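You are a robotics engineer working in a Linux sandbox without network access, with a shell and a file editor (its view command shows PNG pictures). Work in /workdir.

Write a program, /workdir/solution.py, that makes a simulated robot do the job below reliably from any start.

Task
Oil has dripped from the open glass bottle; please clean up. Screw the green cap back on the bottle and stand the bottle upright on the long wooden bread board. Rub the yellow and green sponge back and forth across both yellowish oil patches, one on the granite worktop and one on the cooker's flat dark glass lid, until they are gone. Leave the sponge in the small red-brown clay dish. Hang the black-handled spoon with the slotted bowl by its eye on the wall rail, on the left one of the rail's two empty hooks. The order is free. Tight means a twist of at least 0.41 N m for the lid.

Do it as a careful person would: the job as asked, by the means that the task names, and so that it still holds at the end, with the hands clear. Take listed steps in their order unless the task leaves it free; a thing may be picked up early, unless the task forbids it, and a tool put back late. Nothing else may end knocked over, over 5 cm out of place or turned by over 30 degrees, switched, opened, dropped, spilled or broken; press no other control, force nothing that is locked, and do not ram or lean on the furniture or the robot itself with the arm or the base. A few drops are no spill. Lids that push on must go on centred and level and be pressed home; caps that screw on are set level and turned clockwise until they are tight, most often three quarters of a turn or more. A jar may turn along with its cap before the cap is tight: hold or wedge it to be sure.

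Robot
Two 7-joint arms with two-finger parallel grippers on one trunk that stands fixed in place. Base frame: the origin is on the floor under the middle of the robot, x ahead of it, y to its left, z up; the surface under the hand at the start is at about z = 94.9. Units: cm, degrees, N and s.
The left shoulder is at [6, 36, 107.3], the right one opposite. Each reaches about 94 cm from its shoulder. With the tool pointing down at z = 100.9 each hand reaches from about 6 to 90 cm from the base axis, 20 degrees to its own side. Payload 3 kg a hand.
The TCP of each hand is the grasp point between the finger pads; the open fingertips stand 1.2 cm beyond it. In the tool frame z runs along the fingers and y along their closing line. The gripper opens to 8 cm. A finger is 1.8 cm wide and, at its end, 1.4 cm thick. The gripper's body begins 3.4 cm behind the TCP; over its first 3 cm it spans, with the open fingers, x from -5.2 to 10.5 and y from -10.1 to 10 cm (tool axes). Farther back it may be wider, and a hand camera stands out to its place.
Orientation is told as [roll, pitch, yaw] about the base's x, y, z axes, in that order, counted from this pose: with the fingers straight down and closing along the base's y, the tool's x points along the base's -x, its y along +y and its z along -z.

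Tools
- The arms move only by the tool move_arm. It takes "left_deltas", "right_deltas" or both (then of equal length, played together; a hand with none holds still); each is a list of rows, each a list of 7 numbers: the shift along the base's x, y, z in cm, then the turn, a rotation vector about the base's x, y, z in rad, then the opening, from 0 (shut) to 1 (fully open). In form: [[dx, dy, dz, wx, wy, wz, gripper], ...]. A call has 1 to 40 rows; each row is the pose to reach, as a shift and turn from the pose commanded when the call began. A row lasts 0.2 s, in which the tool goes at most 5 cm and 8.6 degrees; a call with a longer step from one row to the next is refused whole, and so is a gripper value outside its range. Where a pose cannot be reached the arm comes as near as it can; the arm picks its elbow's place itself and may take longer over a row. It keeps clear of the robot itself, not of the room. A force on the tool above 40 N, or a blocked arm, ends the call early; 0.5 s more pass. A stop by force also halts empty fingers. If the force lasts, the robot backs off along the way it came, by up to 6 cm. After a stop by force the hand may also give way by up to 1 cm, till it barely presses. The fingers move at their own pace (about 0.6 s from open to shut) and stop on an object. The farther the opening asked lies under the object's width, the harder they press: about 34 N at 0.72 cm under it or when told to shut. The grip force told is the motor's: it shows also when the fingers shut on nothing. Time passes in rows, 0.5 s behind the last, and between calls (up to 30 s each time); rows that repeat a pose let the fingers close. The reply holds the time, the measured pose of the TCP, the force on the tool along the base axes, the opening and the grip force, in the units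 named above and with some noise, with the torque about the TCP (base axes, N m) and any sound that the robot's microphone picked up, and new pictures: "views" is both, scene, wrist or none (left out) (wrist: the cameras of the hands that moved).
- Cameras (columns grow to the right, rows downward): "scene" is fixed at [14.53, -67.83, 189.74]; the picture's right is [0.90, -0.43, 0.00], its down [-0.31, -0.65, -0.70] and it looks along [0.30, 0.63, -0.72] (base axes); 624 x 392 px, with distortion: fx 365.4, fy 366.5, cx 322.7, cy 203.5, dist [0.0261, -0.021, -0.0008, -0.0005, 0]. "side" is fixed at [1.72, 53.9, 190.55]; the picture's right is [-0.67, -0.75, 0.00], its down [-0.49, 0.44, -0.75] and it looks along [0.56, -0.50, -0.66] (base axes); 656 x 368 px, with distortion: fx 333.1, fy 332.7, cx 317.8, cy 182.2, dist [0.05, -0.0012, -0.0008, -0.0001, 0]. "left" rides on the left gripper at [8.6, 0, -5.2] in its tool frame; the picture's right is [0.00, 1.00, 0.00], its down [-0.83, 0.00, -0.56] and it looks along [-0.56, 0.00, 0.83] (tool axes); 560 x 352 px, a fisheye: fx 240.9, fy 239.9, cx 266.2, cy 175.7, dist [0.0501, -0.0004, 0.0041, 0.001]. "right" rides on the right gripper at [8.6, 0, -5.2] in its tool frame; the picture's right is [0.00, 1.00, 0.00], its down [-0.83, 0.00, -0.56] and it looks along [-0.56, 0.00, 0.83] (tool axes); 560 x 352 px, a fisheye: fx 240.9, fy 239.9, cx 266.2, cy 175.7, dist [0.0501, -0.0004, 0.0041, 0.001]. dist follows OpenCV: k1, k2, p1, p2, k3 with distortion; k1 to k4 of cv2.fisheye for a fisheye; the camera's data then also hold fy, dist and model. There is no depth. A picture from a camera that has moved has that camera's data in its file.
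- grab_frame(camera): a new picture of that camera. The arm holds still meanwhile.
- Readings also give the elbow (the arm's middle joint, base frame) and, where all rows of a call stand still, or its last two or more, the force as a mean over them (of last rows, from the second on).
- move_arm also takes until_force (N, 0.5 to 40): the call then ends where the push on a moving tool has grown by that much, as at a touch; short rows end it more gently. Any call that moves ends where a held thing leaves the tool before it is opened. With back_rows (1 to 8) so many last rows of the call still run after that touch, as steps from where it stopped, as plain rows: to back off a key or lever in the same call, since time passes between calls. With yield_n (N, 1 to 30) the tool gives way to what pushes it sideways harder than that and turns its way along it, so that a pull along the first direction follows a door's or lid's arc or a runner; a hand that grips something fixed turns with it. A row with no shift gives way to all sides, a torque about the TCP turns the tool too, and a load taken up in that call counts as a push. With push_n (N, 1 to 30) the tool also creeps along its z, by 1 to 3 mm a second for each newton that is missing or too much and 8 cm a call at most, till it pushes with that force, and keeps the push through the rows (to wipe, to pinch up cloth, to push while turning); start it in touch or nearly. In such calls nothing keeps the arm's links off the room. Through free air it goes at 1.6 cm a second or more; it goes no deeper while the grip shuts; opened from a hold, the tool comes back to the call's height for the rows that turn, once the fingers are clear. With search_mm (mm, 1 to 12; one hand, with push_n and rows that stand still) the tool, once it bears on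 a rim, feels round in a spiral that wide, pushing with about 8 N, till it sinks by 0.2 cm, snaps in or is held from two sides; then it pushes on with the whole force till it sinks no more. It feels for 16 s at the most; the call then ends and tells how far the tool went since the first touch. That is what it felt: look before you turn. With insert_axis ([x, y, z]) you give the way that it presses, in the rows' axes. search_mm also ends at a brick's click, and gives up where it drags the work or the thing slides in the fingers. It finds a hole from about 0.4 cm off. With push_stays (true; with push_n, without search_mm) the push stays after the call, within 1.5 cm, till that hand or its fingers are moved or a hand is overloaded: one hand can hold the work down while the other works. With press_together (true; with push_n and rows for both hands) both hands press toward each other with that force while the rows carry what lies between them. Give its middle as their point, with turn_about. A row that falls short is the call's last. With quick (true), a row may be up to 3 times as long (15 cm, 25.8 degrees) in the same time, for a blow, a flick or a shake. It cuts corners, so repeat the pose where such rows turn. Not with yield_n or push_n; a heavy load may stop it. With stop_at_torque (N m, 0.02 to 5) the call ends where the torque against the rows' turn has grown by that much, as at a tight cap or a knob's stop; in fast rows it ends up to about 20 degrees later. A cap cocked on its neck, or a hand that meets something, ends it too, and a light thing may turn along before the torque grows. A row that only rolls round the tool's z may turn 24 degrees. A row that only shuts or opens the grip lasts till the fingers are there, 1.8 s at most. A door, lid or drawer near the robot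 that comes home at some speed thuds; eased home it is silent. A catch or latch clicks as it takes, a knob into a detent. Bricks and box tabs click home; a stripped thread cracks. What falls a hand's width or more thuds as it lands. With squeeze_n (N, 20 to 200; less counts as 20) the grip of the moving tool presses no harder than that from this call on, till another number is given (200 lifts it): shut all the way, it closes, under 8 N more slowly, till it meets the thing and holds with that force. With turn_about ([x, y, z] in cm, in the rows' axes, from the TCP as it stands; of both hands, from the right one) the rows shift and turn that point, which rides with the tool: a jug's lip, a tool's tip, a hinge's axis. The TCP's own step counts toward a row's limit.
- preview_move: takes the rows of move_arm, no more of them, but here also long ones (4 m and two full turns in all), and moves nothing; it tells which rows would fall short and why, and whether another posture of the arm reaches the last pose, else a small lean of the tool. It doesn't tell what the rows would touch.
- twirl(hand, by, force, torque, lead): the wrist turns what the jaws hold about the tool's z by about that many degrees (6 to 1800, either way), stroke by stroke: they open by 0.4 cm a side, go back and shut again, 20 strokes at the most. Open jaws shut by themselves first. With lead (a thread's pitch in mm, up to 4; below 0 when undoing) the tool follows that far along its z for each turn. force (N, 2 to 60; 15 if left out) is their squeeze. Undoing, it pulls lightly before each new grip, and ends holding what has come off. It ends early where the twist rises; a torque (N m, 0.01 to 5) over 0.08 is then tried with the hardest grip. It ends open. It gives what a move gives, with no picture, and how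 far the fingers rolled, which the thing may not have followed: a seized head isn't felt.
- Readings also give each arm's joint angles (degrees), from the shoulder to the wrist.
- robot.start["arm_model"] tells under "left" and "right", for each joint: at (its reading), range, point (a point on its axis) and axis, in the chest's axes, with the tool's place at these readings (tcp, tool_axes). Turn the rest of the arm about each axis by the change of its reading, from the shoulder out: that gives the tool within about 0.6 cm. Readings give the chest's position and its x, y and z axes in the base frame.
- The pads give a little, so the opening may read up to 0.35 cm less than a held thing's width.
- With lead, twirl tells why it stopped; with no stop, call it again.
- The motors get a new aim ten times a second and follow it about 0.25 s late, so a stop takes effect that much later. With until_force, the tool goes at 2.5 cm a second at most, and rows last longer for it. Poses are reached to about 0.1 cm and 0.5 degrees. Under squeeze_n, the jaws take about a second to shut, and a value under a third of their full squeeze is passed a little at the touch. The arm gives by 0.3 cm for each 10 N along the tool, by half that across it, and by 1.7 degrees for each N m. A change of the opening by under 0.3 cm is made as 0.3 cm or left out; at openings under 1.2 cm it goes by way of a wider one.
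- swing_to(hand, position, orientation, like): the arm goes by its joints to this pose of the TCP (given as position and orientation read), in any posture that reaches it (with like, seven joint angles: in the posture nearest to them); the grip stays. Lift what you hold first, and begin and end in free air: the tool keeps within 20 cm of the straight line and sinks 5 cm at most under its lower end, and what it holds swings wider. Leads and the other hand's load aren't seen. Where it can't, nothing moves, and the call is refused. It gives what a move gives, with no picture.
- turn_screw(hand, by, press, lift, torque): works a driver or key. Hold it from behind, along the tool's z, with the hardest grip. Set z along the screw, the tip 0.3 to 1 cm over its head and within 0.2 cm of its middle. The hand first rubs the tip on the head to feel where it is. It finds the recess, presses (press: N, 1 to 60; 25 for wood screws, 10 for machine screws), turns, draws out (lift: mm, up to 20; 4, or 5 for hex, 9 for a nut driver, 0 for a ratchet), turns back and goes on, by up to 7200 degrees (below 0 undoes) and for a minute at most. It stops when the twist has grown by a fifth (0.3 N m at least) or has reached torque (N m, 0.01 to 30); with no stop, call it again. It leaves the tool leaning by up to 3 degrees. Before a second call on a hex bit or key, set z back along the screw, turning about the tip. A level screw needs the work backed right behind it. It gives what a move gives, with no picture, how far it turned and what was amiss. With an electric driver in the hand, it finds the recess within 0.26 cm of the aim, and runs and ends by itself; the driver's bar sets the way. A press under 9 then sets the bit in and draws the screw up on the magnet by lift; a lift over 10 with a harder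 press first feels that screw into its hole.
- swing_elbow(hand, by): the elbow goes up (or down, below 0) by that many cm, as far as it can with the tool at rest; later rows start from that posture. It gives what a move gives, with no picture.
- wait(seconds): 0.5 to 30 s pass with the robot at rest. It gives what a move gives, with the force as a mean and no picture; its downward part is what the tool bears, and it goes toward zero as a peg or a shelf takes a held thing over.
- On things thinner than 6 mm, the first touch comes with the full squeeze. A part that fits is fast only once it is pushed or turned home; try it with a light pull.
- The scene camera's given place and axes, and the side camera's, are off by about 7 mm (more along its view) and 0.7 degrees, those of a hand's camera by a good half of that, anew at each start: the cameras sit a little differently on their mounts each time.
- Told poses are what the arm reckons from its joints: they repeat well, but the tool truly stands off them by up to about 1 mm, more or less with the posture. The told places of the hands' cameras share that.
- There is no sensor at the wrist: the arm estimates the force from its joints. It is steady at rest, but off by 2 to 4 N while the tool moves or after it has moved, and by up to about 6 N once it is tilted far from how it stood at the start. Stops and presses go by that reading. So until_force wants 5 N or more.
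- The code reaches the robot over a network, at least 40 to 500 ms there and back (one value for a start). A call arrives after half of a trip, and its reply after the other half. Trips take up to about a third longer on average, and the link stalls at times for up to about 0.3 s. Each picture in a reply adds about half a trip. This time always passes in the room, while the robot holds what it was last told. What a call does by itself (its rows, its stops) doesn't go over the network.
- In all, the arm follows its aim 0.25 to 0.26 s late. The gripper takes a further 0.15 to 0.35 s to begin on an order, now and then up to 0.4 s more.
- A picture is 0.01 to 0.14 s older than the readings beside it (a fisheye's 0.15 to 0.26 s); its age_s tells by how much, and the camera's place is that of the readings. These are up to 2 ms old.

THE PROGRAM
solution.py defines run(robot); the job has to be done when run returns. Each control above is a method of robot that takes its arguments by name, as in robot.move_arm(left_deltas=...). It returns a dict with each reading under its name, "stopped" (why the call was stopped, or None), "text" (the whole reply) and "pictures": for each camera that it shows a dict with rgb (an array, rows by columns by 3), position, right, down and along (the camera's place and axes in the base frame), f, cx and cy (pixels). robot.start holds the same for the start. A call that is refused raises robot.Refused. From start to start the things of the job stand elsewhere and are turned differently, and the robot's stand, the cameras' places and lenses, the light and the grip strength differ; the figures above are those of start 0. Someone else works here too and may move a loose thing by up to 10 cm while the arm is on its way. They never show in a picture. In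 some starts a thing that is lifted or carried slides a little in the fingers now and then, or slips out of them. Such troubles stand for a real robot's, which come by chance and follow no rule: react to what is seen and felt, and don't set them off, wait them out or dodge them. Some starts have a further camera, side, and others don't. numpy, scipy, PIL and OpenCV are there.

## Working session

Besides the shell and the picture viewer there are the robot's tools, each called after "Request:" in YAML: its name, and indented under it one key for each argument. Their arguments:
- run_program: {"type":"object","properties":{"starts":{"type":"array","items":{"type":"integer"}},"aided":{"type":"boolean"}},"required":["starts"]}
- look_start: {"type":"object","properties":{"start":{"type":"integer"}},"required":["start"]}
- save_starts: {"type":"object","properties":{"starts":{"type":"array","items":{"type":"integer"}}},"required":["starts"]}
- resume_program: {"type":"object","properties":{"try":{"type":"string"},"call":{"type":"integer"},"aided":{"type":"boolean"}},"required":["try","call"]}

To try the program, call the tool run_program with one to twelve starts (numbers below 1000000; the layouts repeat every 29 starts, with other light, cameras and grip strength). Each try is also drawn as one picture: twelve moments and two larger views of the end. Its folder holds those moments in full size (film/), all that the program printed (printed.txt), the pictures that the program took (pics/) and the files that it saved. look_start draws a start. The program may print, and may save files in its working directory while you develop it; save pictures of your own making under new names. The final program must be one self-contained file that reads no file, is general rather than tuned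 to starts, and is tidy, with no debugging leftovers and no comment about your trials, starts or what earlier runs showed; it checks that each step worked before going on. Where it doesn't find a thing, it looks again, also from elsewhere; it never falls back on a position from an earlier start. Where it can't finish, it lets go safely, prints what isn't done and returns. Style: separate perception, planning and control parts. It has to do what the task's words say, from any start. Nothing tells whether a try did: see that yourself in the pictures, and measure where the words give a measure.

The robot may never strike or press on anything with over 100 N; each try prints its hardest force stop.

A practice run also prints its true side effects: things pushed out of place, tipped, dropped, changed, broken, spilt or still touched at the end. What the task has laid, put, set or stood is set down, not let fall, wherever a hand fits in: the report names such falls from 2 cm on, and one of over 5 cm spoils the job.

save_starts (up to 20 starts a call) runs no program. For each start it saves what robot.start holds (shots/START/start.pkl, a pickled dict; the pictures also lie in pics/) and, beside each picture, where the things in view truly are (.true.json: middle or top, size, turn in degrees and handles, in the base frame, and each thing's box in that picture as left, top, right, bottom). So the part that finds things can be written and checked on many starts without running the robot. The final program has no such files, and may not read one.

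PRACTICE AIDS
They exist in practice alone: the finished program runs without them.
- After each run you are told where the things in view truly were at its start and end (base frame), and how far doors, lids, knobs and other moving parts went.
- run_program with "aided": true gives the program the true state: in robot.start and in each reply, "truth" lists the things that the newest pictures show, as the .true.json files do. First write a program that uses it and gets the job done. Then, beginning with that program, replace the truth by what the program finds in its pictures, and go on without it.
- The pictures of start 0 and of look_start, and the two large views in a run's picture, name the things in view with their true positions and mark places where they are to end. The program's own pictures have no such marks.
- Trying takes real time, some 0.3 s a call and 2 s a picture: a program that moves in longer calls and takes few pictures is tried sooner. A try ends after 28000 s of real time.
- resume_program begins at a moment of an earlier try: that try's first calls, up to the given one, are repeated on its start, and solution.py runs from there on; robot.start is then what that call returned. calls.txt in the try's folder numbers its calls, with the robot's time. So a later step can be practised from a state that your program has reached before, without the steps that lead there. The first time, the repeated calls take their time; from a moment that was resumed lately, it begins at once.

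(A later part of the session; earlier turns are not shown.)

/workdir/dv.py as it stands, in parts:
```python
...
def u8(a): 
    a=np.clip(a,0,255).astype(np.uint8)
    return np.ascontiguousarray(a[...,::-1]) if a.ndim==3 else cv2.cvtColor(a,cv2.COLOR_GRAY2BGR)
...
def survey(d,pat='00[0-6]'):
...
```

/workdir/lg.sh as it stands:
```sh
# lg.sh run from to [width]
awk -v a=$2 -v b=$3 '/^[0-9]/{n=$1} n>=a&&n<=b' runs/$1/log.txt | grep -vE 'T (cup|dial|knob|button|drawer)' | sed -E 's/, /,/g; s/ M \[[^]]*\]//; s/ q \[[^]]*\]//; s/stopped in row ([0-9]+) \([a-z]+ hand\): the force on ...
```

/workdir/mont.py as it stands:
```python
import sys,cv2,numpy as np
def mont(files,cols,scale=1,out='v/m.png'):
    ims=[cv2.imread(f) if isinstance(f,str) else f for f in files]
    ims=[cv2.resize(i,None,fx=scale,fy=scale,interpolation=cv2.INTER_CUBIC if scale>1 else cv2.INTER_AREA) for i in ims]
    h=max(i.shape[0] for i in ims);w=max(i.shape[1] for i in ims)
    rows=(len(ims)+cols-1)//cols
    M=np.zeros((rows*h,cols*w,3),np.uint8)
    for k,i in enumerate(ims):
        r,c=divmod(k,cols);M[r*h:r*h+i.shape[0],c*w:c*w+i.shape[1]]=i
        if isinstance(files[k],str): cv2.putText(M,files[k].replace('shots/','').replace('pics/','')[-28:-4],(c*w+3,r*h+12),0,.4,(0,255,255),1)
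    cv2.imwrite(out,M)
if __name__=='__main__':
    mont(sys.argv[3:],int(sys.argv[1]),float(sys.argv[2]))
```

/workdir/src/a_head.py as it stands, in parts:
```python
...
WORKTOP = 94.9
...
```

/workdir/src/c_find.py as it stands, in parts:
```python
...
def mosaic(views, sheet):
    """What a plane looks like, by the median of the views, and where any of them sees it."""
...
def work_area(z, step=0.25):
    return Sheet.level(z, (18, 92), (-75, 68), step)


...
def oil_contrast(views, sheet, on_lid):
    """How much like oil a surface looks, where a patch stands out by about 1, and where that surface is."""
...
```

Request:
run_program:
  starts: [20362,20714,20890,20978,21066,21154,21242,21330,21594,21858,22122,22298]

```text
start 20362: the program ran to its end; ended at 531 s after 220 calls; force stops 0; side effects: bread board was pushed out of place; picture: runs/012_start20362/film.png
truly, at the start (base frame, cm): screw-top oil bottle middle [38.6, 7.7, 107.3], turned -74.0 degrees; long bread board middle [70.0, -8.5, 95.7], turned -89.0 degrees; sponge middle [42.9, -26.2, 96.5]; small clay dish middle [56.8, 32.7, 96.8], turned -18.0 degrees; slotted spoon middle [66.6, 18.2, 95.7], turned -90.0 degrees; tool rail hook 6 top [84.8, -13.0, 137.1], turned -90.0 degrees
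truly, at the end (base frame, cm): screw-top oil bottle middle [70.1, 17.6, 108.9], turned -90.0 degrees; long bread board middle [73.4, 6.5, 95.7], turned -74.0 degrees; sponge middle [56.4, 33.8, 97.4]; small clay dish middle [56.4, 33.7, 96.8], turned -16.0 degrees; slotted spoon middle [63.5, 29.4, 95.7], turned -67.0 degrees; tool rail hook 6 top [84.8, -13.0, 137.1], turned -90.0 degrees; serving spoon middle [85.2, -24.7, 119.6], turned -95.0 degrees; tea strainer middle [85.0, -5.5, 127.1], turned -90.0 degrees; potato masher middle [85.1, 2.5, 122.6], turned -90.0 degrees; bottle opener middle [85.1, 8.7, 126.5], turned -90.0 degrees; coffee cup middle [69.2, 53.6, 119.6], turned 71.0 degrees; coffee cup middle [69.2, 56.9, 105.1], turned 7.0 degrees; sauce spoon middle [85.1, 15.5, 124.6], turned -90.0 degrees; lid middle [70.1, 17.6, 120.9], turned 22.0 degrees; coffee cup middle [75.9, 53.4, 117.5], turned -164.0 degrees; coffee cup middle [73.2, 52.5, 104.9], turned 137.0 degrees
truly, parts that move: microwave time dial turns from 0 (shut) to 330 (open) degrees: -0 at the start, -0 to -0 on the way, -0 at the end; microwave stop button slides from 0 (shut) to 3 (open) mm: -0 at the start, -0 to -0 on the way, -0 at the end; microwave start button slides from 0 (shut) to 3 (open) mm: -0 at the start, -0 to -0 on the way, -0 at the end; top green drawer slides from 0 (shut) to 390 (open) mm: 0 at the start, 0 to 0 on the way, 0 at the end; cooker glass lid turns from 0 (shut) to 90 (open) degrees: -0 at the start, -0 to -0 on the way, -0 at the end; back left burner knob turns from 0 (shut) to 180 (open) degrees: 0 at the start, 0 to 0 on the way, 0 at the end; oven dial turns from 0 (shut) to 240 (open) degrees: 0 at the start, 0 to 0 on the way, 0 at the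 end; front left burner knob turns from 0 (shut) to 180 (open) degrees: 0 at the start, 0 to 0 on the way, 0 at the end
Trouble: the spoon isn't where it was.
Trouble: the fingers met something on their way round the spoon.
Trouble: the spoon isn't where it was.
Trouble: the spoon isn't where it was.
Trouble: the spoon isn't where it was.
Trouble: the spoon isn't where it was.
Trouble: the spoon isn't where it was.
["the spoon isn't on its hook (the spoon isn't where it was)"]

start 20714: the program ran to its end; ended at 364 s after 130 calls; force stops 0; side effects: none; picture: runs/012_start20714/film.png
truly, at the start (base frame, cm): screw-top oil bottle middle [34.8, 11.0, 107.3], turned -16.0 degrees; long bread board middle [65.0, -3.5, 95.7], turned -89.0 degrees; sponge middle [35.9, -19.6, 96.5]; small clay dish middle [45.1, 40.5, 96.8], turned -106.0 degrees; slotted spoon middle [61.6, 23.2, 95.7], turned -90.0 degrees; tool rail hook 6 top [79.8, -8.0, 137.1], turned -90.0 degrees
truly, at the end (base frame, cm): screw-top oil bottle middle [64.8, 8.1, 108.9], turned -43.0 degrees; long bread board middle [65.0, -3.5, 95.7], turned -89.0 degrees; sponge middle [45.1, 40.6, 97.3]; small clay dish middle [45.1, 40.5, 96.8], turned -106.0 degrees; slotted spoon middle [80.2, -8.0, 120.7], turned 100.0 degrees; tool rail hook 6 top [79.8, -8.0, 137.1], turned -90.0 degrees; coffee cup middle [64.2, 58.6, 119.6], turned 71.0 degrees; oven dial middle [21.8, -39.0, 83.2], turned to 0.0 degrees (shut 0.0, open 240.0); cooker glass lid middle [44.2, -72.5, 94.0], turned to -0.0 degrees (shut 0.0, open 90.0); front left burner knob middle [21.8, -52.3, 83.2], turned to 0.0 degrees (shut 0.0, open 180.0); coffee cup middle [64.1, 61.9, 105.1],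 turned 7.0 degrees; back left burner knob middle [21.8, -59.5, 83.2], turned to 0.0 degrees (shut 0.0, open 180.0); coffee cup middle [66.4, 64.8, 117.2], turned -58.0 degrees; serving spoon middle [80.1, -19.5, 119.6], turned -90.0 degrees; coffee cup middle [70.9, 58.4, 117.5], turned -164.0 degrees; coffee cup middle [68.2, 57.5, 104.9], turned 137.0 degrees
truly, parts that move: microwave time dial turns from 0 (shut) to 330 (open) degrees: -0 at the start, -0 to -0 on the way, -0 at the end; microwave stop button slides from 0 (shut) to 3 (open) mm: -0 at the start, -0 to -0 on the way, -0 at the end; microwave start button slides from 0 (shut) to 3 (open) mm: -0 at the start, -0 to -0 on the way, -0 at the end; oven dial turns from 0 (shut) to 240 (open) degrees: 0 at the start, 0 to 0 on the way, 0 at the end; cooker glass lid turns from 0 (shut) to 90 (open) degrees: -0 at the start, -0 to -0 on the way, -0 at the end; front left burner knob turns from 0 (shut) to 180 (open) degrees: 0 at the start, 0 to 0 on the way, 0 at the end; back left burner knob turns from 0 (shut) to 180 (open) degrees: 0 at the start, 0 to 0 on the way, 0 at the end
[]

start 20890: the program ran to its end; ended at 424 s after 141 calls; force stops 0; side effects: none; picture: runs/012_start20890/film.png
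truly, at the start (base frame, cm): screw-top oil bottle middle [37.5, 3.1, 107.3], turned -17.0 degrees; long bread board middle [65.0, -8.5, 95.7], turned -89.0 degrees; sponge middle [33.0, -27.1, 96.5]; small clay dish middle [36.5, 32.8, 96.8], turned 46.0 degrees; slotted spoon middle [61.6, 18.2, 95.7], turned -90.0 degrees; tool rail hook 6 top [79.8, -13.0, 137.1], turned -90.0 degrees
truly, at the end (base frame, cm): screw-top oil bottle middle [65.0, 3.4, 108.9], turned -47.0 degrees; long bread board middle [65.0, -8.5, 95.7], turned -89.0 degrees; sponge middle [36.5, 32.7, 97.4]; small clay dish middle [36.5, 32.8, 96.8], turned 45.0 degrees; slotted spoon middle [80.0, -12.9, 120.7], turned 101.0 degrees; tool rail hook 6 top [79.8, -13.0, 137.1], turned -90.0 degrees; coffee cup middle [64.2, 53.6, 119.6], turned 71.0 degrees; oven dial middle [21.8, -44.0, 83.2], turned to 0.0 degrees (shut 0.0, open 240.0); cooker glass lid middle [44.2, -77.5, 94.0], turned to -0.0 degrees (shut 0.0, open 90.0); front left burner knob middle [21.8, -57.3, 83.2], turned to 0.0 degrees (shut 0.0, open 180.0); coffee cup middle [64.1, 56.9, 105.1], turned 7.0 degrees; coffee cup middle [66.4, 59.8, 117.2], turned -58.0 degrees; microwave time dial middle [57.1, 71.3, 111.9], turned to -0.0 degrees (shut 0.0, open 330.0); coffee cup middle [70.9, 53.4, 117.5], turned -164.0 degrees; coffee cup middle [68.2, 52.5, 104.9], turned 137.0 degrees; back left burner knob middle [21.8, -64.5, 83.2], turned to 0.0 degrees (shut 0.0, open 180.0)
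truly, parts that move: microwave stop button slides from 0 (shut) to 3 (open) mm: -0 at the start, -0 to -0 on the way, -0 at the end; microwave start button slides from 0 (shut) to 3 (open) mm: -0 at the start, -0 to -0 on the way, -0 at the end; top green drawer slides from 0 (shut) to 390 (open) mm: 0 at the start, 0 to 0 on the way, 0 at the end; oven dial turns from 0 (shut) to 240 (open) degrees: 0 at the start, 0 to 0 on the way, 0 at the end; cooker glass lid turns from 0 (shut) to 90 (open) degrees: -0 at the start, -0 to -0 on the way, -0 at the end; microwave time dial turns from 0 (shut) to 330 (open) degrees: -0 at the start, -0 to -0 on the way, -0 at the end; front left burner knob turns from 0 (shut) to 180 (open) degrees: 0 at the start, 0 to 0 on the way, 0 at the end; back left burner knob turns from 0 (shut) to 180 (open) degrees: 0 at the start, 0 to 0 on the way, 0 at the end
[]

start 20978: the program ran to its end; ended at 361 s after 130 calls; force stops 0; side effects: none; picture: runs/012_start20978/film.png
truly, at the start (base frame, cm): screw-top oil bottle middle [34.7, 5.2, 107.3], turned -7.0 degrees; long bread board middle [70.0, -3.5, 95.7], turned -89.0 degrees; sponge middle [45.5, -19.9, 96.5]; small clay dish middle [47.4, 39.7, 96.8], turned 90.0 degrees; slotted spoon middle [66.6, 23.2, 95.7], turned -90.0 degrees; tool rail hook 6 top [84.8, -8.0, 137.1], turned -90.0 degrees
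truly, at the end (base frame, cm): screw-top oil bottle middle [70.0, 5.8, 108.9], turned -42.0 degrees; long bread board middle [70.0, -3.5, 95.7], turned -89.0 degrees; sponge middle [47.4, 39.7, 97.4]; small clay dish middle [47.4, 39.7, 96.8], turned 90.0 degrees; slotted spoon middle [85.1, -8.0, 120.7], turned 99.0 degrees; tool rail hook 6 top [84.8, -8.0, 137.1], turned -90.0 degrees; cooker glass lid middle [49.2, -72.5, 94.0], turned to -0.0 degrees (shut 0.0, open 90.0); coffee cup middle [69.2, 58.6, 119.6], turned 71.0 degrees; serving spoon middle [85.1, -19.5, 119.6], turned -90.0 degrees; coffee cup middle [69.1, 61.9, 105.1], turned 7.0 degrees; coffee cup middle [71.4, 64.8, 117.2], turned -58.0 degrees
truly, parts that move: top green drawer slides from 0 (shut) to 390 (open) mm: 0 at the start, 0 to 0 on the way, 0 at the end; cooker glass lid turns from 0 (shut) to 90 (open) degrees: -0 at the start, -0 to -0 on the way, -0 at the end; microwave start button slides from 0 (shut) to 3 (open) mm: -0 at the start, -0 to -0 on the way, -0 at the end; microwave stop button slides from 0 (shut) to 3 (open) mm: -0 at the start, -0 to -0 on the way, -0 at the end; oven dial turns from 0 (shut) to 240 (open) degrees: 0 at the start, 0 to 0 on the way, 0 at the end
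[]

start 21066: the program ran to its end; ended at 394 s after 151 calls; force stops 0; side effects: none; picture: runs/012_start21066/film.png
truly, at the start (base frame, cm): screw-top oil bottle middle [33.7, 9.6, 107.3], turned -179.0 degrees; long bread board middle [70.0, -8.5, 95.7], turned -89.0 degrees; sponge middle [48.6, -26.5, 96.5]; small clay dish middle [44.9, 37.7, 96.8], turned 36.0 degrees; slotted spoon middle [66.6, 18.2, 95.7], turned -90.0 degrees; tool rail hook 6 top [84.8, -13.0, 137.1], turned -90.0 degrees
truly, at the end (base frame, cm): screw-top oil bottle middle [69.6, 3.0, 108.9], turned 152.0 degrees; long bread board middle [70.0, -8.5, 95.7], turned -89.0 degrees; sponge middle [44.9, 37.7, 97.3]; small clay dish middle [44.9, 37.7, 96.8], turned 36.0 degrees; slotted spoon middle [85.1, -12.8, 120.7], turned 99.0 degrees; tool rail hook 6 top [84.8, -13.0, 137.1], turned -90.0 degrees; oven dial middle [26.8, -44.0, 83.2], turned to 0.0 degrees (shut 0.0, open 240.0); coffee cup middle [69.2, 53.6, 119.6], turned 71.0 degrees; cooker glass lid middle [49.2, -77.5, 94.0], turned to -0.0 degrees (shut 0.0, open 90.0); front left burner knob middle [26.8, -57.3, 83.2], turned to 0.0 degrees (shut 0.0, open 180.0); back left burner knob middle [26.8, -64.5, 83.2], turned to 0.0 degrees (shut 0.0, open 180.0); serving spoon middle [85.1, -24.5, 119.6], turned -90.0 degrees; microwave time dial middle [62.1, 71.3, 111.9], turned to -0.0 degrees (shut 0.0, open 330.0); coffee cup middle [69.1, 56.9, 105.1], turned 7.0 degrees; coffee cup middle [71.4, 59.8, 117.2], turned -58.0 degrees; microwave stop button middle [60.2, 72.6, 105.4], slid to -0.0 (shut 0.0, open 0.3)
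truly, parts that move: microwave stop button slides from 0 (shut) to 3 (open) mm: -0 at the start, -0 to -0 on the way, -0 at the end; microwave start button slides from 0 (shut) to 3 (open) mm: -0 at the start, -0 to -0 on the way, -0 at the end; cooker glass lid turns from 0 (shut) to 90 (open) degrees: -0 at the start, -0 to -0 on the way, -0 at the end; top green drawer slides from 0 (shut) to 390 (open) mm: 0 at the start, 0 to 0 on the way, 0 at the end; oven dial turns from 0 (shut) to 240 (open) degrees: 0 at the start, 0 to 0 on the way, 0 at the end; microwave time dial turns from 0 (shut) to 330 (open) degrees: -0 at the start, -0 to -0 on the way, -0 at the end; front left burner knob turns from 0 (shut) to 180 (open) degrees: 0 at the start, 0 to 0 on the way, 0 at the end; back left burner knob turns from 0 (shut) to 180 (open) degrees: 0 at the start, 0 to 0 on the way, 0 at the end
Trouble: the right arm didn't get where it was sent: stopped in row 6 (right hand): the held thing left the tool; the commanded pose is now the measured one.
[]

start 21154: the program ran to its end; ended at 381 s after 131 calls; force stops 0; side effects: none; picture: runs/012_start21154/film.png
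truly, at the start (base frame, cm): screw-top oil bottle middle [34.4, 11.9, 107.3], turned 174.0 degrees; long bread board middle [66.4, -4.8, 95.7], turned -90.0 degrees; sponge middle [36.9, -19.0, 96.5]; small clay dish middle [37.4, 37.0, 96.8], turned -79.0 degrees; slotted spoon middle [61.6, 23.0, 95.7], turned -90.0 degrees; tool rail hook 6 top [79.8, -8.0, 137.1], turned -90.0 degrees; bottle opener middle [80.1, 13.7, 126.5], turned -90.0 degrees
truly, at the end (base frame, cm): screw-top oil bottle middle [66.9, 8.9, 108.9], turned 145.0 degrees; long bread board middle [66.4, -4.8, 95.7], turned -90.0 degrees; sponge middle [37.4, 37.1, 97.3]; small clay dish middle [37.4, 37.0, 96.8], turned -79.0 degrees; slotted spoon middle [79.9, -8.0, 120.6], turned 87.0 degrees; tool rail hook 6 top [79.8, -8.0, 137.1], turned -90.0 degrees; coffee cup middle [64.2, 58.6, 119.6], turned 71.0 degrees; cooker glass lid middle [44.1, -72.5, 94.0], turned to -0.0 degrees (shut 0.0, open 90.0); front left burner knob middle [21.8, -52.3, 83.2], turned to 0.0 degrees (shut 0.0, open 180.0); coffee cup middle [64.2, 61.9, 105.1], turned 7.0 degrees; serving spoon middle [80.0, -19.5, 119.6], turned -90.0 degrees; back left burner knob middle [21.8, -59.5, 83.2], turned to 0.0 degrees (shut 0.0, open 180.0); coffee cup middle [66.5, 64.8, 117.2], turned -58.0 degrees; coffee cup middle [70.9, 58.4, 117.5], turned -164.0 degrees; coffee cup middle [68.2, 57.5, 104.9], turned 137.0 degrees; microwave time dial middle [57.1, 76.2, 111.9], turned to -0.0 degrees (shut 0.0, open 330.0)
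truly, parts that move: microwave stop button slides from 0 (shut) to 3 (open) mm: -0 at the start, -0 to -0 on the way, -0 at the end; microwave start button slides from 0 (shut) to 3 (open) mm: -0 at the start, -0 to -0 on the way, -0 at the end; top green drawer slides from 0 (shut) to 390 (open) mm: 0 at the start, 0 to 0 on the way, 0 at the end; cooker glass lid turns from 0 (shut) to 90 (open) degrees: -0 at the start, -0 to -0 on the way, -0 at the end; microwave time dial turns from 0 (shut) to 330 (open) degrees: -0 at the start, -0 to -0 on the way, -0 at the end; oven dial turns from 0 (shut) to 240 (open) degrees: 0 at the start, 0 to 0 on the way, 0 at the end; front left burner knob turns from 0 (shut) to 180 (open) degrees: 0 at the start, 0 to 0 on the way, 0 at the end; back left burner knob turns from 0 (shut) to 180 (open) degrees: 0 at the start, 0 to 0 on the way, 0 at the end
[]

start 21242: the program ran to its end; ended at 1115 s after 508 calls; force stops 0; side effects: sponge tipped; bread board was pushed out of place; picture: runs/012_start21242/film.png
truly, at the start (base frame, cm): screw-top oil bottle middle [49.1, 9.7, 107.3], turned -99.0 degrees; long bread board middle [68.0, -6.1, 95.7], turned -93.0 degrees; sponge middle [40.3, -17.4, 96.5]; small clay dish middle [48.7, 37.9, 96.8], turned -34.0 degrees; slotted spoon middle [66.6, 23.0, 95.7], turned -90.0 degrees; tool rail hook 6 top [84.8, -8.0, 137.1], turned -90.0 degrees
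truly, at the end (base frame, cm): screw-top oil bottle middle [69.1, 18.1, 108.9], turned -81.0 degrees; long bread board middle [72.7, 6.7, 95.7], turned -71.0 degrees; sponge middle [73.1, -27.4, 96.4]; small clay dish middle [49.1, 37.3, 96.8], turned -28.0 degrees; slotted spoon middle [64.8, 32.1, 95.7], turned -78.0 degrees; tool rail hook 6 top [84.8, -8.0, 137.1], turned -90.0 degrees; serving spoon middle [85.1, -19.5, 119.6], turned -90.0 degrees; tea strainer middle [85.0, -0.5, 127.1], turned -90.0 degrees; potato masher middle [85.0, 7.5, 122.6], turned -90.0 degrees; coffee cup middle [69.2, 58.6, 119.6], turned 71.0 degrees; bottle opener middle [85.1, 13.7, 126.5], turned -90.0 degrees; lid middle [69.1, 18.1, 120.9], turned 22.0 degrees; coffee cup middle [69.1, 61.9, 105.1], turned 7.0 degrees; coffee cup middle [71.4, 64.8, 117.2], turned -58.0 degrees
truly, parts that move: top green drawer slides from 0 (shut) to 390 (open) mm: 0 at the start, 0 to 0 on the way, 0 at the end; cooker glass lid turns from 0 (shut) to 90 (open) degrees: -0 at the start, -0 to -0 on the way, -0 at the end
Trouble: the oil on the cooker lid isn't gone.
Trouble: the sponge isn't in the right hand as it should be.
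Trouble: the sponge isn't where it was.
Trouble: the sponge isn't where it was.
Trouble: the sponge isn't where it was.
Trouble: the sponge isn't where it was.
Trouble: the sponge isn't where it was.
Trouble: the sponge isn't where it was.
Trouble: the sponge isn't where it was.
Trouble: the sponge isn't where it was.
Trouble: the sponge isn't where it was.
Trouble: the sponge isn't where it was.
Trouble: the sponge isn't where it was.
Trouble: the sponge isn't where it was.
Trouble: the spoon isn't where it was.
Trouble: the fingers met something on their way round the spoon.
Trouble: the fingers met something on their way round the spoon.
Trouble: the fingers met something on their way round the spoon.
Trouble: the fingers met something on their way round the spoon.
Trouble: the fingers met something on their way round the spoon.
Trouble: the fingers met something on their way round the spoon.
["the oil isn't wiped up (the sponge isn't where it was)", "the sponge isn't in the dish (the sponge isn't where it was)", "the spoon isn't on its hook (the fingers met something on their way round the spoon)"]

start 21330: the program ran to its end; ended at 367 s after 130 calls; force stops 0; side effects: none; picture: runs/012_start21330/film.png
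truly, at the start (base frame, cm): screw-top oil bottle middle [34.1, 14.0, 107.3], turned 120.0 degrees; long bread board middle [65.0, -3.5, 95.7], turned -89.0 degrees; sponge middle [38.0, -21.5, 96.5]; small clay dish middle [55.5, 41.2, 96.8], turned 13.0 degrees; slotted spoon middle [61.6, 23.2, 95.7], turned -90.0 degrees; tool rail hook 6 top [79.8, -8.0, 137.1], turned -90.0 degrees
truly, at the end (base frame, cm): screw-top oil bottle middle [64.9, 8.0, 108.9], turned 91.0 degrees; long bread board middle [65.0, -3.5, 95.7], turned -89.0 degrees; sponge middle [55.5, 41.1, 97.4]; small clay dish middle [55.5, 41.2, 96.8], turned 13.0 degrees; slotted spoon middle [80.1, -8.0, 120.7], turned 100.0 degrees; tool rail hook 6 top [79.8, -8.0, 137.1], turned -90.0 degrees; coffee cup middle [64.2, 58.6, 119.6], turned 71.0 degrees; oven dial middle [21.8, -39.0, 83.2], turned to 0.0 degrees (shut 0.0, open 240.0); cooker glass lid middle [44.1, -72.5, 94.0], turned to -0.0 degrees (shut 0.0, open 90.0); coffee cup middle [64.2, 61.9, 105.1], turned 7.0 degrees; serving spoon middle [80.0, -19.5, 119.6], turned -90.0 degrees; coffee cup middle [66.5, 64.8, 117.2], turned -58.0 degrees; coffee cup middle [70.9, 58.4, 117.5], turned -164.0 degrees; coffee cup middle [68.2, 57.5, 104.9], turned 137.0 degrees; microwave time dial middle [57.1, 76.2, 111.9], turned to -0.0 degrees (shut 0.0, open 330.0); mug tree middle [68.0, 61.0, 113.5], turned -65.0 degrees
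truly, parts that move: microwave time dial turns from 0 (shut) to 330 (open) degrees: -0 at the start, -0 to -0 on the way, -0 at the end; microwave stop button slides from 0 (shut) to 3 (open) mm: -0 at the start, -0 to -0 on the way, -0 at the end; microwave start button slides from 0 (shut) to 3 (open) mm: -0 at the start, -0 to -0 on the way, -0 at the end; top green drawer slides from 0 (shut) to 390 (open) mm: 0 at the start, 0 to 0 on the way, 0 at the end; oven dial turns from 0 (shut) to 240 (open) degrees: 0 at the start, 0 to 0 on the way, 0 at the end; cooker glass lid turns from 0 (shut) to 90 (open) degrees: -0 at the start, -0 to -0 on the way, -0 at the end
[]

start 21594: the program ran to its end; ended at 429 s after 142 calls; force stops 0; side effects: none; picture: runs/012_start21594/film.png
truly, at the start (base frame, cm): screw-top oil bottle middle [48.1, 4.7, 107.3], turned 111.0 degrees; long bread board middle [65.0, -3.5, 95.7], turned -89.0 degrees; sponge middle [29.3, -19.6, 96.5]; small clay dish middle [45.1, 36.9, 96.8], turned -99.0 degrees; slotted spoon middle [61.6, 23.2, 95.7], turned -90.0 degrees; tool rail hook 6 top [79.8, -8.0, 137.1], turned -90.0 degrees
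truly, at the end (base frame, cm): screw-top oil bottle middle [65.7, 6.6, 108.9], turned 115.0 degrees; long bread board middle [65.0, -3.5, 95.7], turned -89.0 degrees; sponge middle [45.1, 36.9, 97.3]; small clay dish middle [45.1, 36.9, 96.8], turned -99.0 degrees; slotted spoon middle [80.2, -8.0, 120.7], turned 101.0 degrees; tool rail hook 6 top [79.8, -8.0, 137.1], turned -90.0 degrees; cooker glass lid middle [44.1, -72.5, 94.0], turned to -0.0 degrees (shut 0.0, open 90.0); coffee cup middle [64.2, 61.9, 105.1], turned 7.0 degrees; serving spoon middle [80.0, -19.5, 119.6], turned -90.0 degrees; coffee cup middle [70.9, 58.4, 117.5], turned -164.0 degrees; coffee cup middle [68.2, 57.5, 104.9], turned 137.0 degrees; mug tree middle [68.0, 61.0, 113.5], turned -65.0 degrees; microwave stop button middle [55.2, 77.6, 105.4], slid to -0.0 (shut 0.0, open 0.3); microwave start button middle [59.2, 75.2, 105.4], slid to -0.0 (shut 0.0, open 0.3)
truly, parts that move: microwave stop button slides from 0 (shut) to 3 (open) mm: -0 at the start, -0 to -0 on the way, -0 at the end; cooker glass lid turns from 0 (shut) to 90 (open) degrees: -0 at the start, -0 to -0 on the way, -0 at the end; microwave time dial turns from 0 (shut) to 330 (open) degrees: -0 at the start, -0 to -0 on the way, -0 at the end; microwave start button slides from 0 (shut) to 3 (open) mm: -0 at the start, -0 to -0 on the way, -0 at the end; oven dial turns from 0 (shut) to 240 (open) degrees: 0 at the start, 0 to 0 on the way, 0 at the end
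[]

start 21858: the program ran to its end; ended at 417 s after 143 calls; force stops 0; side effects: none; picture: runs/012_start21858/film.png
truly, at the start (base frame, cm): screw-top oil bottle middle [47.8, 10.0, 107.3], turned 53.0 degrees; long bread board middle [65.0, -3.5, 95.7], turned -89.0 degrees; sponge middle [32.9, -20.3, 96.5]; small clay dish middle [40.4, 44.7, 96.8], turned 144.0 degrees; slotted spoon middle [61.6, 23.2, 95.7], turned -90.0 degrees; tool rail hook 6 top [79.8, -8.0, 137.1], turned -90.0 degrees
truly, at the end (base frame, cm): screw-top oil bottle middle [64.8, 6.1, 108.9], turned 15.0 degrees; long bread board middle [65.0, -3.5, 95.7], turned -89.0 degrees; sponge middle [40.4, 44.7, 97.3]; small clay dish middle [40.4, 44.7, 96.8], turned 144.0 degrees; slotted spoon middle [80.0, -8.0, 120.7], turned 99.0 degrees; tool rail hook 6 top [79.8, -8.0, 137.1], turned -90.0 degrees; coffee cup middle [64.2, 58.6, 119.6], turned 71.0 degrees; oven dial middle [21.8, -39.0, 83.2], turned to 0.0 degrees (shut 0.0, open 240.0); cooker glass lid middle [44.1, -72.5, 94.0], turned to -0.0 degrees (shut 0.0, open 90.0); front left burner knob middle [21.8, -52.3, 83.2], turned to 0.0 degrees (shut 0.0, open 180.0); coffee cup middle [64.2, 61.9, 105.1], turned 7.0 degrees; back left burner knob middle [21.8, -59.5, 83.2], turned to 0.0 degrees (shut 0.0, open 180.0); serving spoon middle [80.0, -19.5, 119.6], turned -90.0 degrees; coffee cup middle [66.5, 64.8, 117.2], turned -58.0 degrees; coffee cup middle [70.9, 58.4, 117.5], turned -164.0 degrees; coffee cup middle [68.2, 57.5, 104.9], turned 137.0 degrees
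truly, parts that move: oven dial turns from 0 (shut) to 240 (open) degrees: 0 at the start, 0 to 0 on the way, 0 at the end; cooker glass lid turns from 0 (shut) to 90 (open) degrees: -0 at the start, -0 to -0 on the way, -0 at the end; microwave time dial turns from 0 (shut) to 330 (open) degrees: -0 at the start, -0 to -0 on the way, -0 at the end; microwave stop button slides from 0 (shut) to 3 (open) mm: -0 at the start, -0 to -0 on the way, -0 at the end; microwave start button slides from 0 (shut) to 3 (open) mm: -0 at the start, -0 to -0 on the way, -0 at the end; front left burner knob turns from 0 (shut) to 180 (open) degrees: 0 at the start, 0 to 0 on the way, 0 at the end; back left burner knob turns from 0 (shut) to 180 (open) degrees: 0 at the start, 0 to 0 on the way, 0 at the end
[]

start 22122: the program ran to its end; ended at 683 s after 301 calls; force stops 0; side effects: hen dish was pushed out of place; picture: runs/012_start22122/film.png
truly, at the start (base frame, cm): screw-top oil bottle middle [37.8, 9.2, 107.3], turned -127.0 degrees; long bread board middle [65.8, -10.6, 95.7], turned -89.0 degrees; sponge middle [31.3, -26.2, 96.5]; small clay dish middle [58.0, 34.9, 96.8], turned 106.0 degrees; slotted spoon middle [66.6, 18.0, 95.7], turned -90.0 degrees; tool rail hook 6 top [84.8, -13.0, 137.1], turned -90.0 degrees
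truly, at the end (base frame, cm): screw-top oil bottle middle [64.5, -1.0, 108.9], turned -160.0 degrees; long bread board middle [65.8, -10.6, 95.7], turned -89.0 degrees; sponge middle [57.8, 38.6, 96.5]; small clay dish middle [60.2, 48.1, 96.8], turned 124.0 degrees; slotted spoon middle [85.1, -13.1, 120.6], turned 89.0 degrees; tool rail hook 6 top [84.8, -13.0, 137.1], turned -90.0 degrees; cooker glass lid middle [49.2, -77.5, 94.0], turned to -0.0 degrees (shut 0.0, open 90.0); coffee cup middle [69.2, 53.6, 119.6], turned 71.0 degrees; front left burner knob middle [26.8, -57.3, 83.2], turned to 0.0 degrees (shut 0.0, open 180.0); back left burner knob middle [26.8, -64.5, 83.2], turned to 0.0 degrees (shut 0.0, open 180.0); serving spoon middle [85.1, -24.5, 119.6], turned -90.0 degrees; microwave time dial middle [62.1, 71.3, 111.9], turned to -0.0 degrees (shut 0.0, open 330.0); coffee cup middle [69.1, 56.9, 105.1], turned 7.0 degrees; coffee cup middle [71.4, 59.8, 117.2], turned -58.0 degrees; microwave stop button middle [60.2, 72.6, 105.4], slid to -0.0 (shut 0.0, open 0.3); coffee cup middle [75.9, 53.4, 117.5], turned -164.0 degrees
truly, parts that move: microwave time dial turns from 0 (shut) to 330 (open) degrees: -0 at the start, -0 to -0 on the way, -0 at the end; microwave stop button slides from 0 (shut) to 3 (open) mm: -0 at the start, -0 to -0 on the way, -0 at the end; microwave start button slides from 0 (shut) to 3 (open) mm: -0 at the start, -0 to -0 on the way, -0 at the end; top green drawer slides from 0 (shut) to 390 (open) mm: 0 at the start, 0 to 0 on the way, 0 at the end; cooker glass lid turns from 0 (shut) to 90 (open) degrees: -0 at the start, -0 to -0 on the way, -0 at the end; front left burner knob turns from 0 (shut) to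 180 (open) degrees: 0 at the start, 0 to 0 on the way, 0 at the end; oven dial turns from 0 (shut) to 240 (open) degrees: 0 at the start, 0 to 0 on the way, 0 at the end; back left burner knob turns from 0 (shut) to 180 (open) degrees: 0 at the start, 0 to 0 on the way, 0 at the end
Trouble: the sponge isn't in the left hand as it should be.
Trouble: the fingers met something on their way round the sponge.
Trouble: the fingers met something on their way round the sponge.
Trouble: the fingers met something on their way round the sponge.
Trouble: the fingers met something on their way round the sponge.
Trouble: the fingers met something on their way round the sponge.
Trouble: the fingers met something on their way round the sponge.
["the sponge isn't in the dish (the fingers met something on their way round the sponge)"]

start 22298: the program ran to its end; ended at 557 s after 211 calls; force stops 0; side effects: bread board was pushed out of place; picture: runs/012_start22298/film.png
truly, at the start (base frame, cm): screw-top oil bottle middle [32.0, 7.8, 107.3], turned 101.0 degrees; long bread board middle [70.0, -8.5, 95.7], turned -89.0 degrees; sponge middle [51.0, -24.1, 96.5]; small clay dish middle [43.2, 34.1, 96.8], turned -82.0 degrees; slotted spoon middle [66.6, 18.2, 95.7], turned -90.0 degrees; tool rail hook 6 top [84.8, -13.0, 137.1], turned -90.0 degrees
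truly, at the end (base frame, cm): screw-top oil bottle middle [70.3, 17.1, 108.9], turned 88.0 degrees; long bread board middle [73.5, 5.9, 95.7], turned -74.0 degrees; sponge middle [43.2, 34.1, 97.5]; small clay dish middle [43.2, 34.1, 96.8], turned -82.0 degrees; slotted spoon middle [63.7, 28.8, 95.7], turned -67.0 degrees; tool rail hook 6 top [84.8, -13.0, 137.1], turned -90.0 degrees; serving spoon middle [85.1, -24.5, 119.6], turned -92.0 degrees; tea strainer middle [85.0, -5.5, 127.1], turned -90.0 degrees; potato masher middle [85.1, 2.5, 122.6], turned -90.0 degrees; coffee cup middle [69.2, 53.6, 119.6], turned 71.0 degrees; bottle opener middle [85.1, 8.7, 126.5], turned -90.0 degrees; microwave time dial middle [62.1, 71.2, 111.9], turned to -0.0 degrees (shut 0.0, open 330.0); coffee cup middle [69.2, 56.9, 105.1], turned 7.0 degrees; coffee cup middle [71.5, 59.8, 117.2], turned -58.0 degrees; sauce spoon middle [85.1, 15.5, 124.6], turned -90.0 degrees; lid middle [70.3, 17.1, 120.9], turned -1.0 degrees
truly, parts that move: microwave time dial turns from 0 (shut) to 330 (open) degrees: -0 at the start, -0 to -0 on the way, -0 at the end; microwave stop button slides from 0 (shut) to 3 (open) mm: -0 at the start, -0 to -0 on the way, -0 at the end; microwave start button slides from 0 (shut) to 3 (open) mm: -0 at the start, -0 to -0 on the way, -0 at the end; cooker glass lid turns from 0 (shut) to 90 (open) degrees: -0 at the start, -0 to -0 on the way, -0 at the end; oven dial turns from 0 (shut) to 240 (open) degrees: 0 at the start, 0 to 0 on the way, 0 at the end; front left burner knob turns from 0 (shut) to 180 (open) degrees: 0 at the start, 0 to 0 on the way, 0 at the end
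Trouble: the spoon isn't where it was.
Trouble: the spoon isn't where it was.
Trouble: the spoon isn't where it was.
Trouble: the spoon isn't where it was.
Trouble: the spoon isn't where it was.
Trouble: the spoon isn't where it was.
Trouble: the spoon isn't where it was.
["the spoon isn't on its hook (the spoon isn't where it was)"]
```

```bash
cd /workdir; for s in 20362 21242 22298 20714 21066; do echo == $s; grep -E "find_patch|oil_left" runs/012_start$s/log.txt | cut -c1-150; done; bash lg.sh 012_start22298 52 80 170 | grep -v "survey/"
```

```text
== 20362
    = find_patch (([39.97, -9.93, 94.9 ]), ([6.5, 8.5, 0. ]))  0.3s
    = find_patch (([ 78.26, -26.46,  94.9 ]), ([ 7.25, 10.25,  0.  ]))  0.3s
    = oil_left 0.24742919  0.1s
    = oil_left 0.108483516  0.1s
== 21242
    = find_patch (([39.96, -4.62, 94.9 ]), ([ 9., 10.,  0.]))  0.3s
    = find_patch (([ 75.82, -24.81,  94.9 ]), ([ 5.75, 10.  ,  0.  ]))  0.3s
    = oil_left 0.9396893  0.1s
    = oil_left 0.18877064  0.1s
== 22298
    = find_patch (([ 39.94, -10.03,  94.9 ]), ([6.5 , 8.25, 0.  ]))  0.3s
    = find_patch (([ 78.11, -26.69,  94.9 ]), ([ 6.25, 10.  ,  0.  ]))  0.3s
    = oil_left 0.25790963  0.2s
    = oil_left 0.12523088  0.1s
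== 20714
    = find_patch (([34.91, -4.66, 94.9 ]), ([6.5, 8. , 0. ]))  0.3s
    = find_patch (([ 44.93, -41.89,  94.9 ]), ([6.5, 8.5, 0. ]))  0.3s
    = oil_left 0.22044602  0.1s
    = oil_left 0.16836788  0.1s
== 21066
    = find_patch (([39.88, -9.83, 94.9 ]), ([6.5 , 8.25, 0.  ]))  0.3s
    = find_patch (([ 49.86, -46.77,  94.9 ]), ([6.25, 8.75, 0.  ]))  0.3s
    = oil_left 0.2982578  0.1s
    = oil_left 0.12120162  0.1s
52 t166.3 shift_bottle/move L [69.65,3.35,105.98] [-96.1,90.0,23.7] F [2.7,-1.5,-7.8] w 6.37 32.2 
53 t169.1 shift_bottle/feel L [69.7,3.4,104.97] [-143.2,90.0,-23.4] F [2.4,-2.5,-6.5] w 6.37 32.6 TOUCH10
54 t170.5 bottle_held/grip L [69.7,3.4,104.97] [-143.2,90.0,-23.5] F [2.5,-2.6,-3.3] w 7.94 0.0 
55 t172.4 bottle_held/move L [65.71,10.32,104.94] [-141.2,90.0,-21.4] F [3.4,-1.0,-4.5] w 7.94 0.1 
56 t178.2 bottle_held/move L [44.99,24.02,127.0] [0.3,-0.2,-0.1] F [0.9,-0.4,-1.6] w 7.94 0.1 
57 t181.1 park/go/move L [34.03,41.94,120.97] [-0.3,0.3,-0.1] F [1.8,1.0,-2.3] w 7.94 0.0 
58 t185.1 go/move R [67.28,1.47,129.28] [0.0,-19.9,31.3] F [-1.4,-2.7,-0.2] w 5.18 0.0 
59 t185.9 look_again/look R [67.28,1.44,129.29] [0.1,-20.0,31.3] F [-0.3,-1.7,-0.4] w 5.18 0.1 
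 = find_capped_bottle (([69.97, 3.31,96.5]),37.2) 0.1s
60 t191.3 fetch/take/hover_over/go/move R [51.05,-24.27,107.35] [0.0,0.0,-70.0] F [-0.5,0.1,1.4] w 7.98 0.0 
61 t192.1 fetch/take/hover_over/look_again/look R [51.02,-24.27,107.4] [0.0,0.0,-70.1] F [-0.3,-0.2,1.4] w 7.98 0.1 
 = find_sponge (([50.99,-24.15, 96.5]),-70.8) 0.1s
62 t194.1 fetch/take/move R [50.99,-24.14,100.35] [0.0,0.0,-70.6] F [-0.4,-0.3,0.7] w 7.98 0.0 
63 t196.0 fetch/take/feel R [50.99,-24.15,97.47] [0.0,0.0,-71.1] F [0.2,-0.6,0.7] w 7.98 0.1 
64 t200.1 fetch/take/grip R [51.04,-24.12,97.6] [-0.1,0.3,-71.0] F [0.0,-0.2,2.9] w 2.73 13.7 
65 t203.5 rub/carry/move R [78.06,-26.78,99.02] [0.0,-0.2,-0.1] F [-4.3,-1.1,6.8] w 2.24 20.4 
66 t204.4 rub/move R [78.16,-26.74,98.72] [0.0,-0.4,-0.1] F [-4.6,-1.5,11.9] w 2.27 21.7 
67 t205.7 rub/feel R [78.27,-26.74,98.88] [0.0,-0.7,0.0] F [-2.9,0.4,7.3] w 2.27 19.3 TOUCH3
68 t214.3 rub/move R [76.72,-24.09,98.95] [-0.2,-0.3,0.0] F [-1.6,-6.0,6.8] w 2.27 19.6 
69 t223.0 rub/move R [77.94,-32.06,97.54] [0.1,0.0,0.2] F [-0.4,-1.0,4.7] w 2.27 18.6 
70 t225.8 rub/move R [78.14,-26.55,97.33] [0.3,-0.2,0.0] F [0.0,4.3,6.4] w 2.27 19.1 
71 t230.5 rub/carry/move R [39.97,-10.17,100.09] [-0.1,0.4,-0.2] F [0.5,-1.8,-0.5] w 2.2 17.3 
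72 t231.8 rub/move R [39.93,-9.98,98.38] [-0.3,-0.1,0.4] F [-0.2,-0.6,1.5] w 2.24 17.5 
73 t233.3 rub/feel R [39.93,-9.97,97.78] [-0.2,-0.4,0.2] F [-0.4,-2.0,3.8] w 2.27 18.8 TOUCH5
74 t242.0 rub/move R [38.28,-6.05,97.27] [0.4,-0.2,0.0] F [0.3,2.2,6.1] w 2.27 19.7 
75 t250.6 rub/move R [39.79,-3.66,97.27] [0.3,-0.2,0.0] F [0.0,0.9,6.9] w 2.27 19.7 
76 t252.1 rub/move R [39.96,-9.88,97.26] [0.4,-0.2,0.0] F [0.3,4.6,6.2] w 2.27 19.9 
 = plan_rest (([39. ,-21. , 96.5]),0.0) 0.3s
77 t254.8 lay_aside/carry/move R [38.98,-21.1,100.05] [-0.3,0.1,0.0] F [-0.3,1.0,0.1] w 2.24 17.8 
78 t255.8 lay_aside/put_down/move R [38.98,-21.01,98.84] [-0.3,0.1,0.0] F [-0.2,-0.7,0.6] w 2.24 17.3 
79 t258.3 lay_aside/put_down/feel R [39.01,-21.0,97.73] [0.2,0.0,0.0] F [-1.1,-1.0,2.2] w 2.27 18.5 TOUCH9
80 t260.0 lay_aside/put_down/grip R [38.95,-21.02,97.63] [0.1,0.1,0.0] F [-1.1,-1.1,0.3] w 8.01 0.1 
```

View /workdir/runs/012_start22298/film.png

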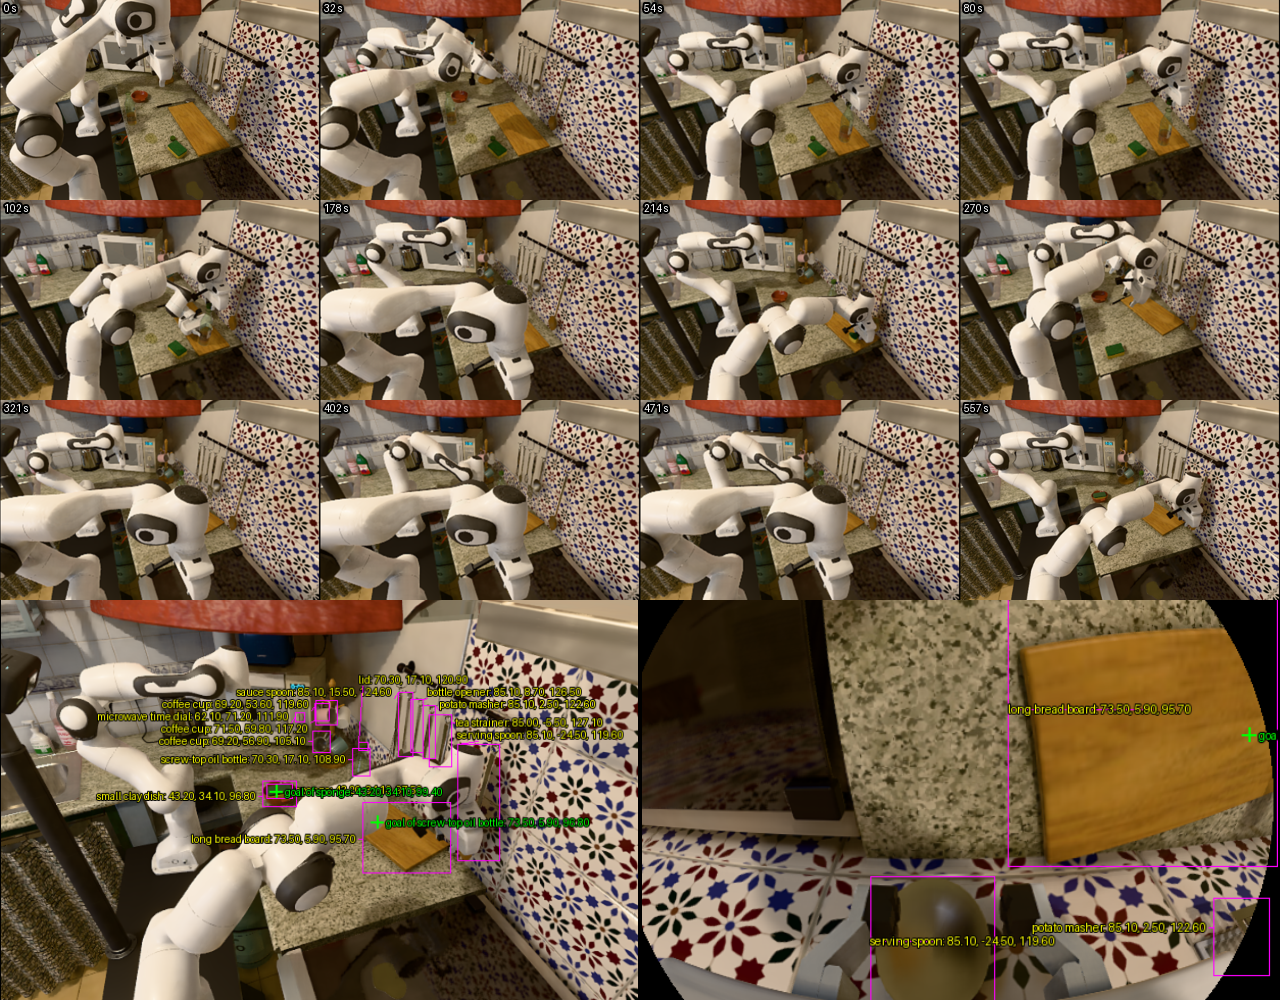

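```bash
cd /workdir && cat > t28.py <<'EOF'
import dv
from dv import *
ims=[]
for d in sys.argv[1:]:
    vs,mk=survey(d)
    sheet=work_area(WORKTOP);colours,seen=mosaic(vs,sheet)
    oily,surface=oil_contrast(vs,sheet,True)
    labels,_=ndimage.label(ndimage.minimum_filter(surface,int(4.0/sheet.step)))
    largest=labels==1+np.argmax(np.bincount(labels.ravel(),minlength=2)[1:])
    m=u8(np.dstack([np.clip(oily*80+100,0,255)*surface,np.clip(oily*80+100,0,255)*largest,np.clip(oily*80+100,0,255)*largest]))
    ims+=[u8(colours*1.5)[::-1,::-1][:,230:].copy(),m[::-1,::-1][:,230:].copy()]
mont(ims,4,1.0)
EOF
python3 t28.py runs/012_start22298 runs/012_start20362 runs/012_start21242 runs/012_start21066
```

```text
(no output)
```

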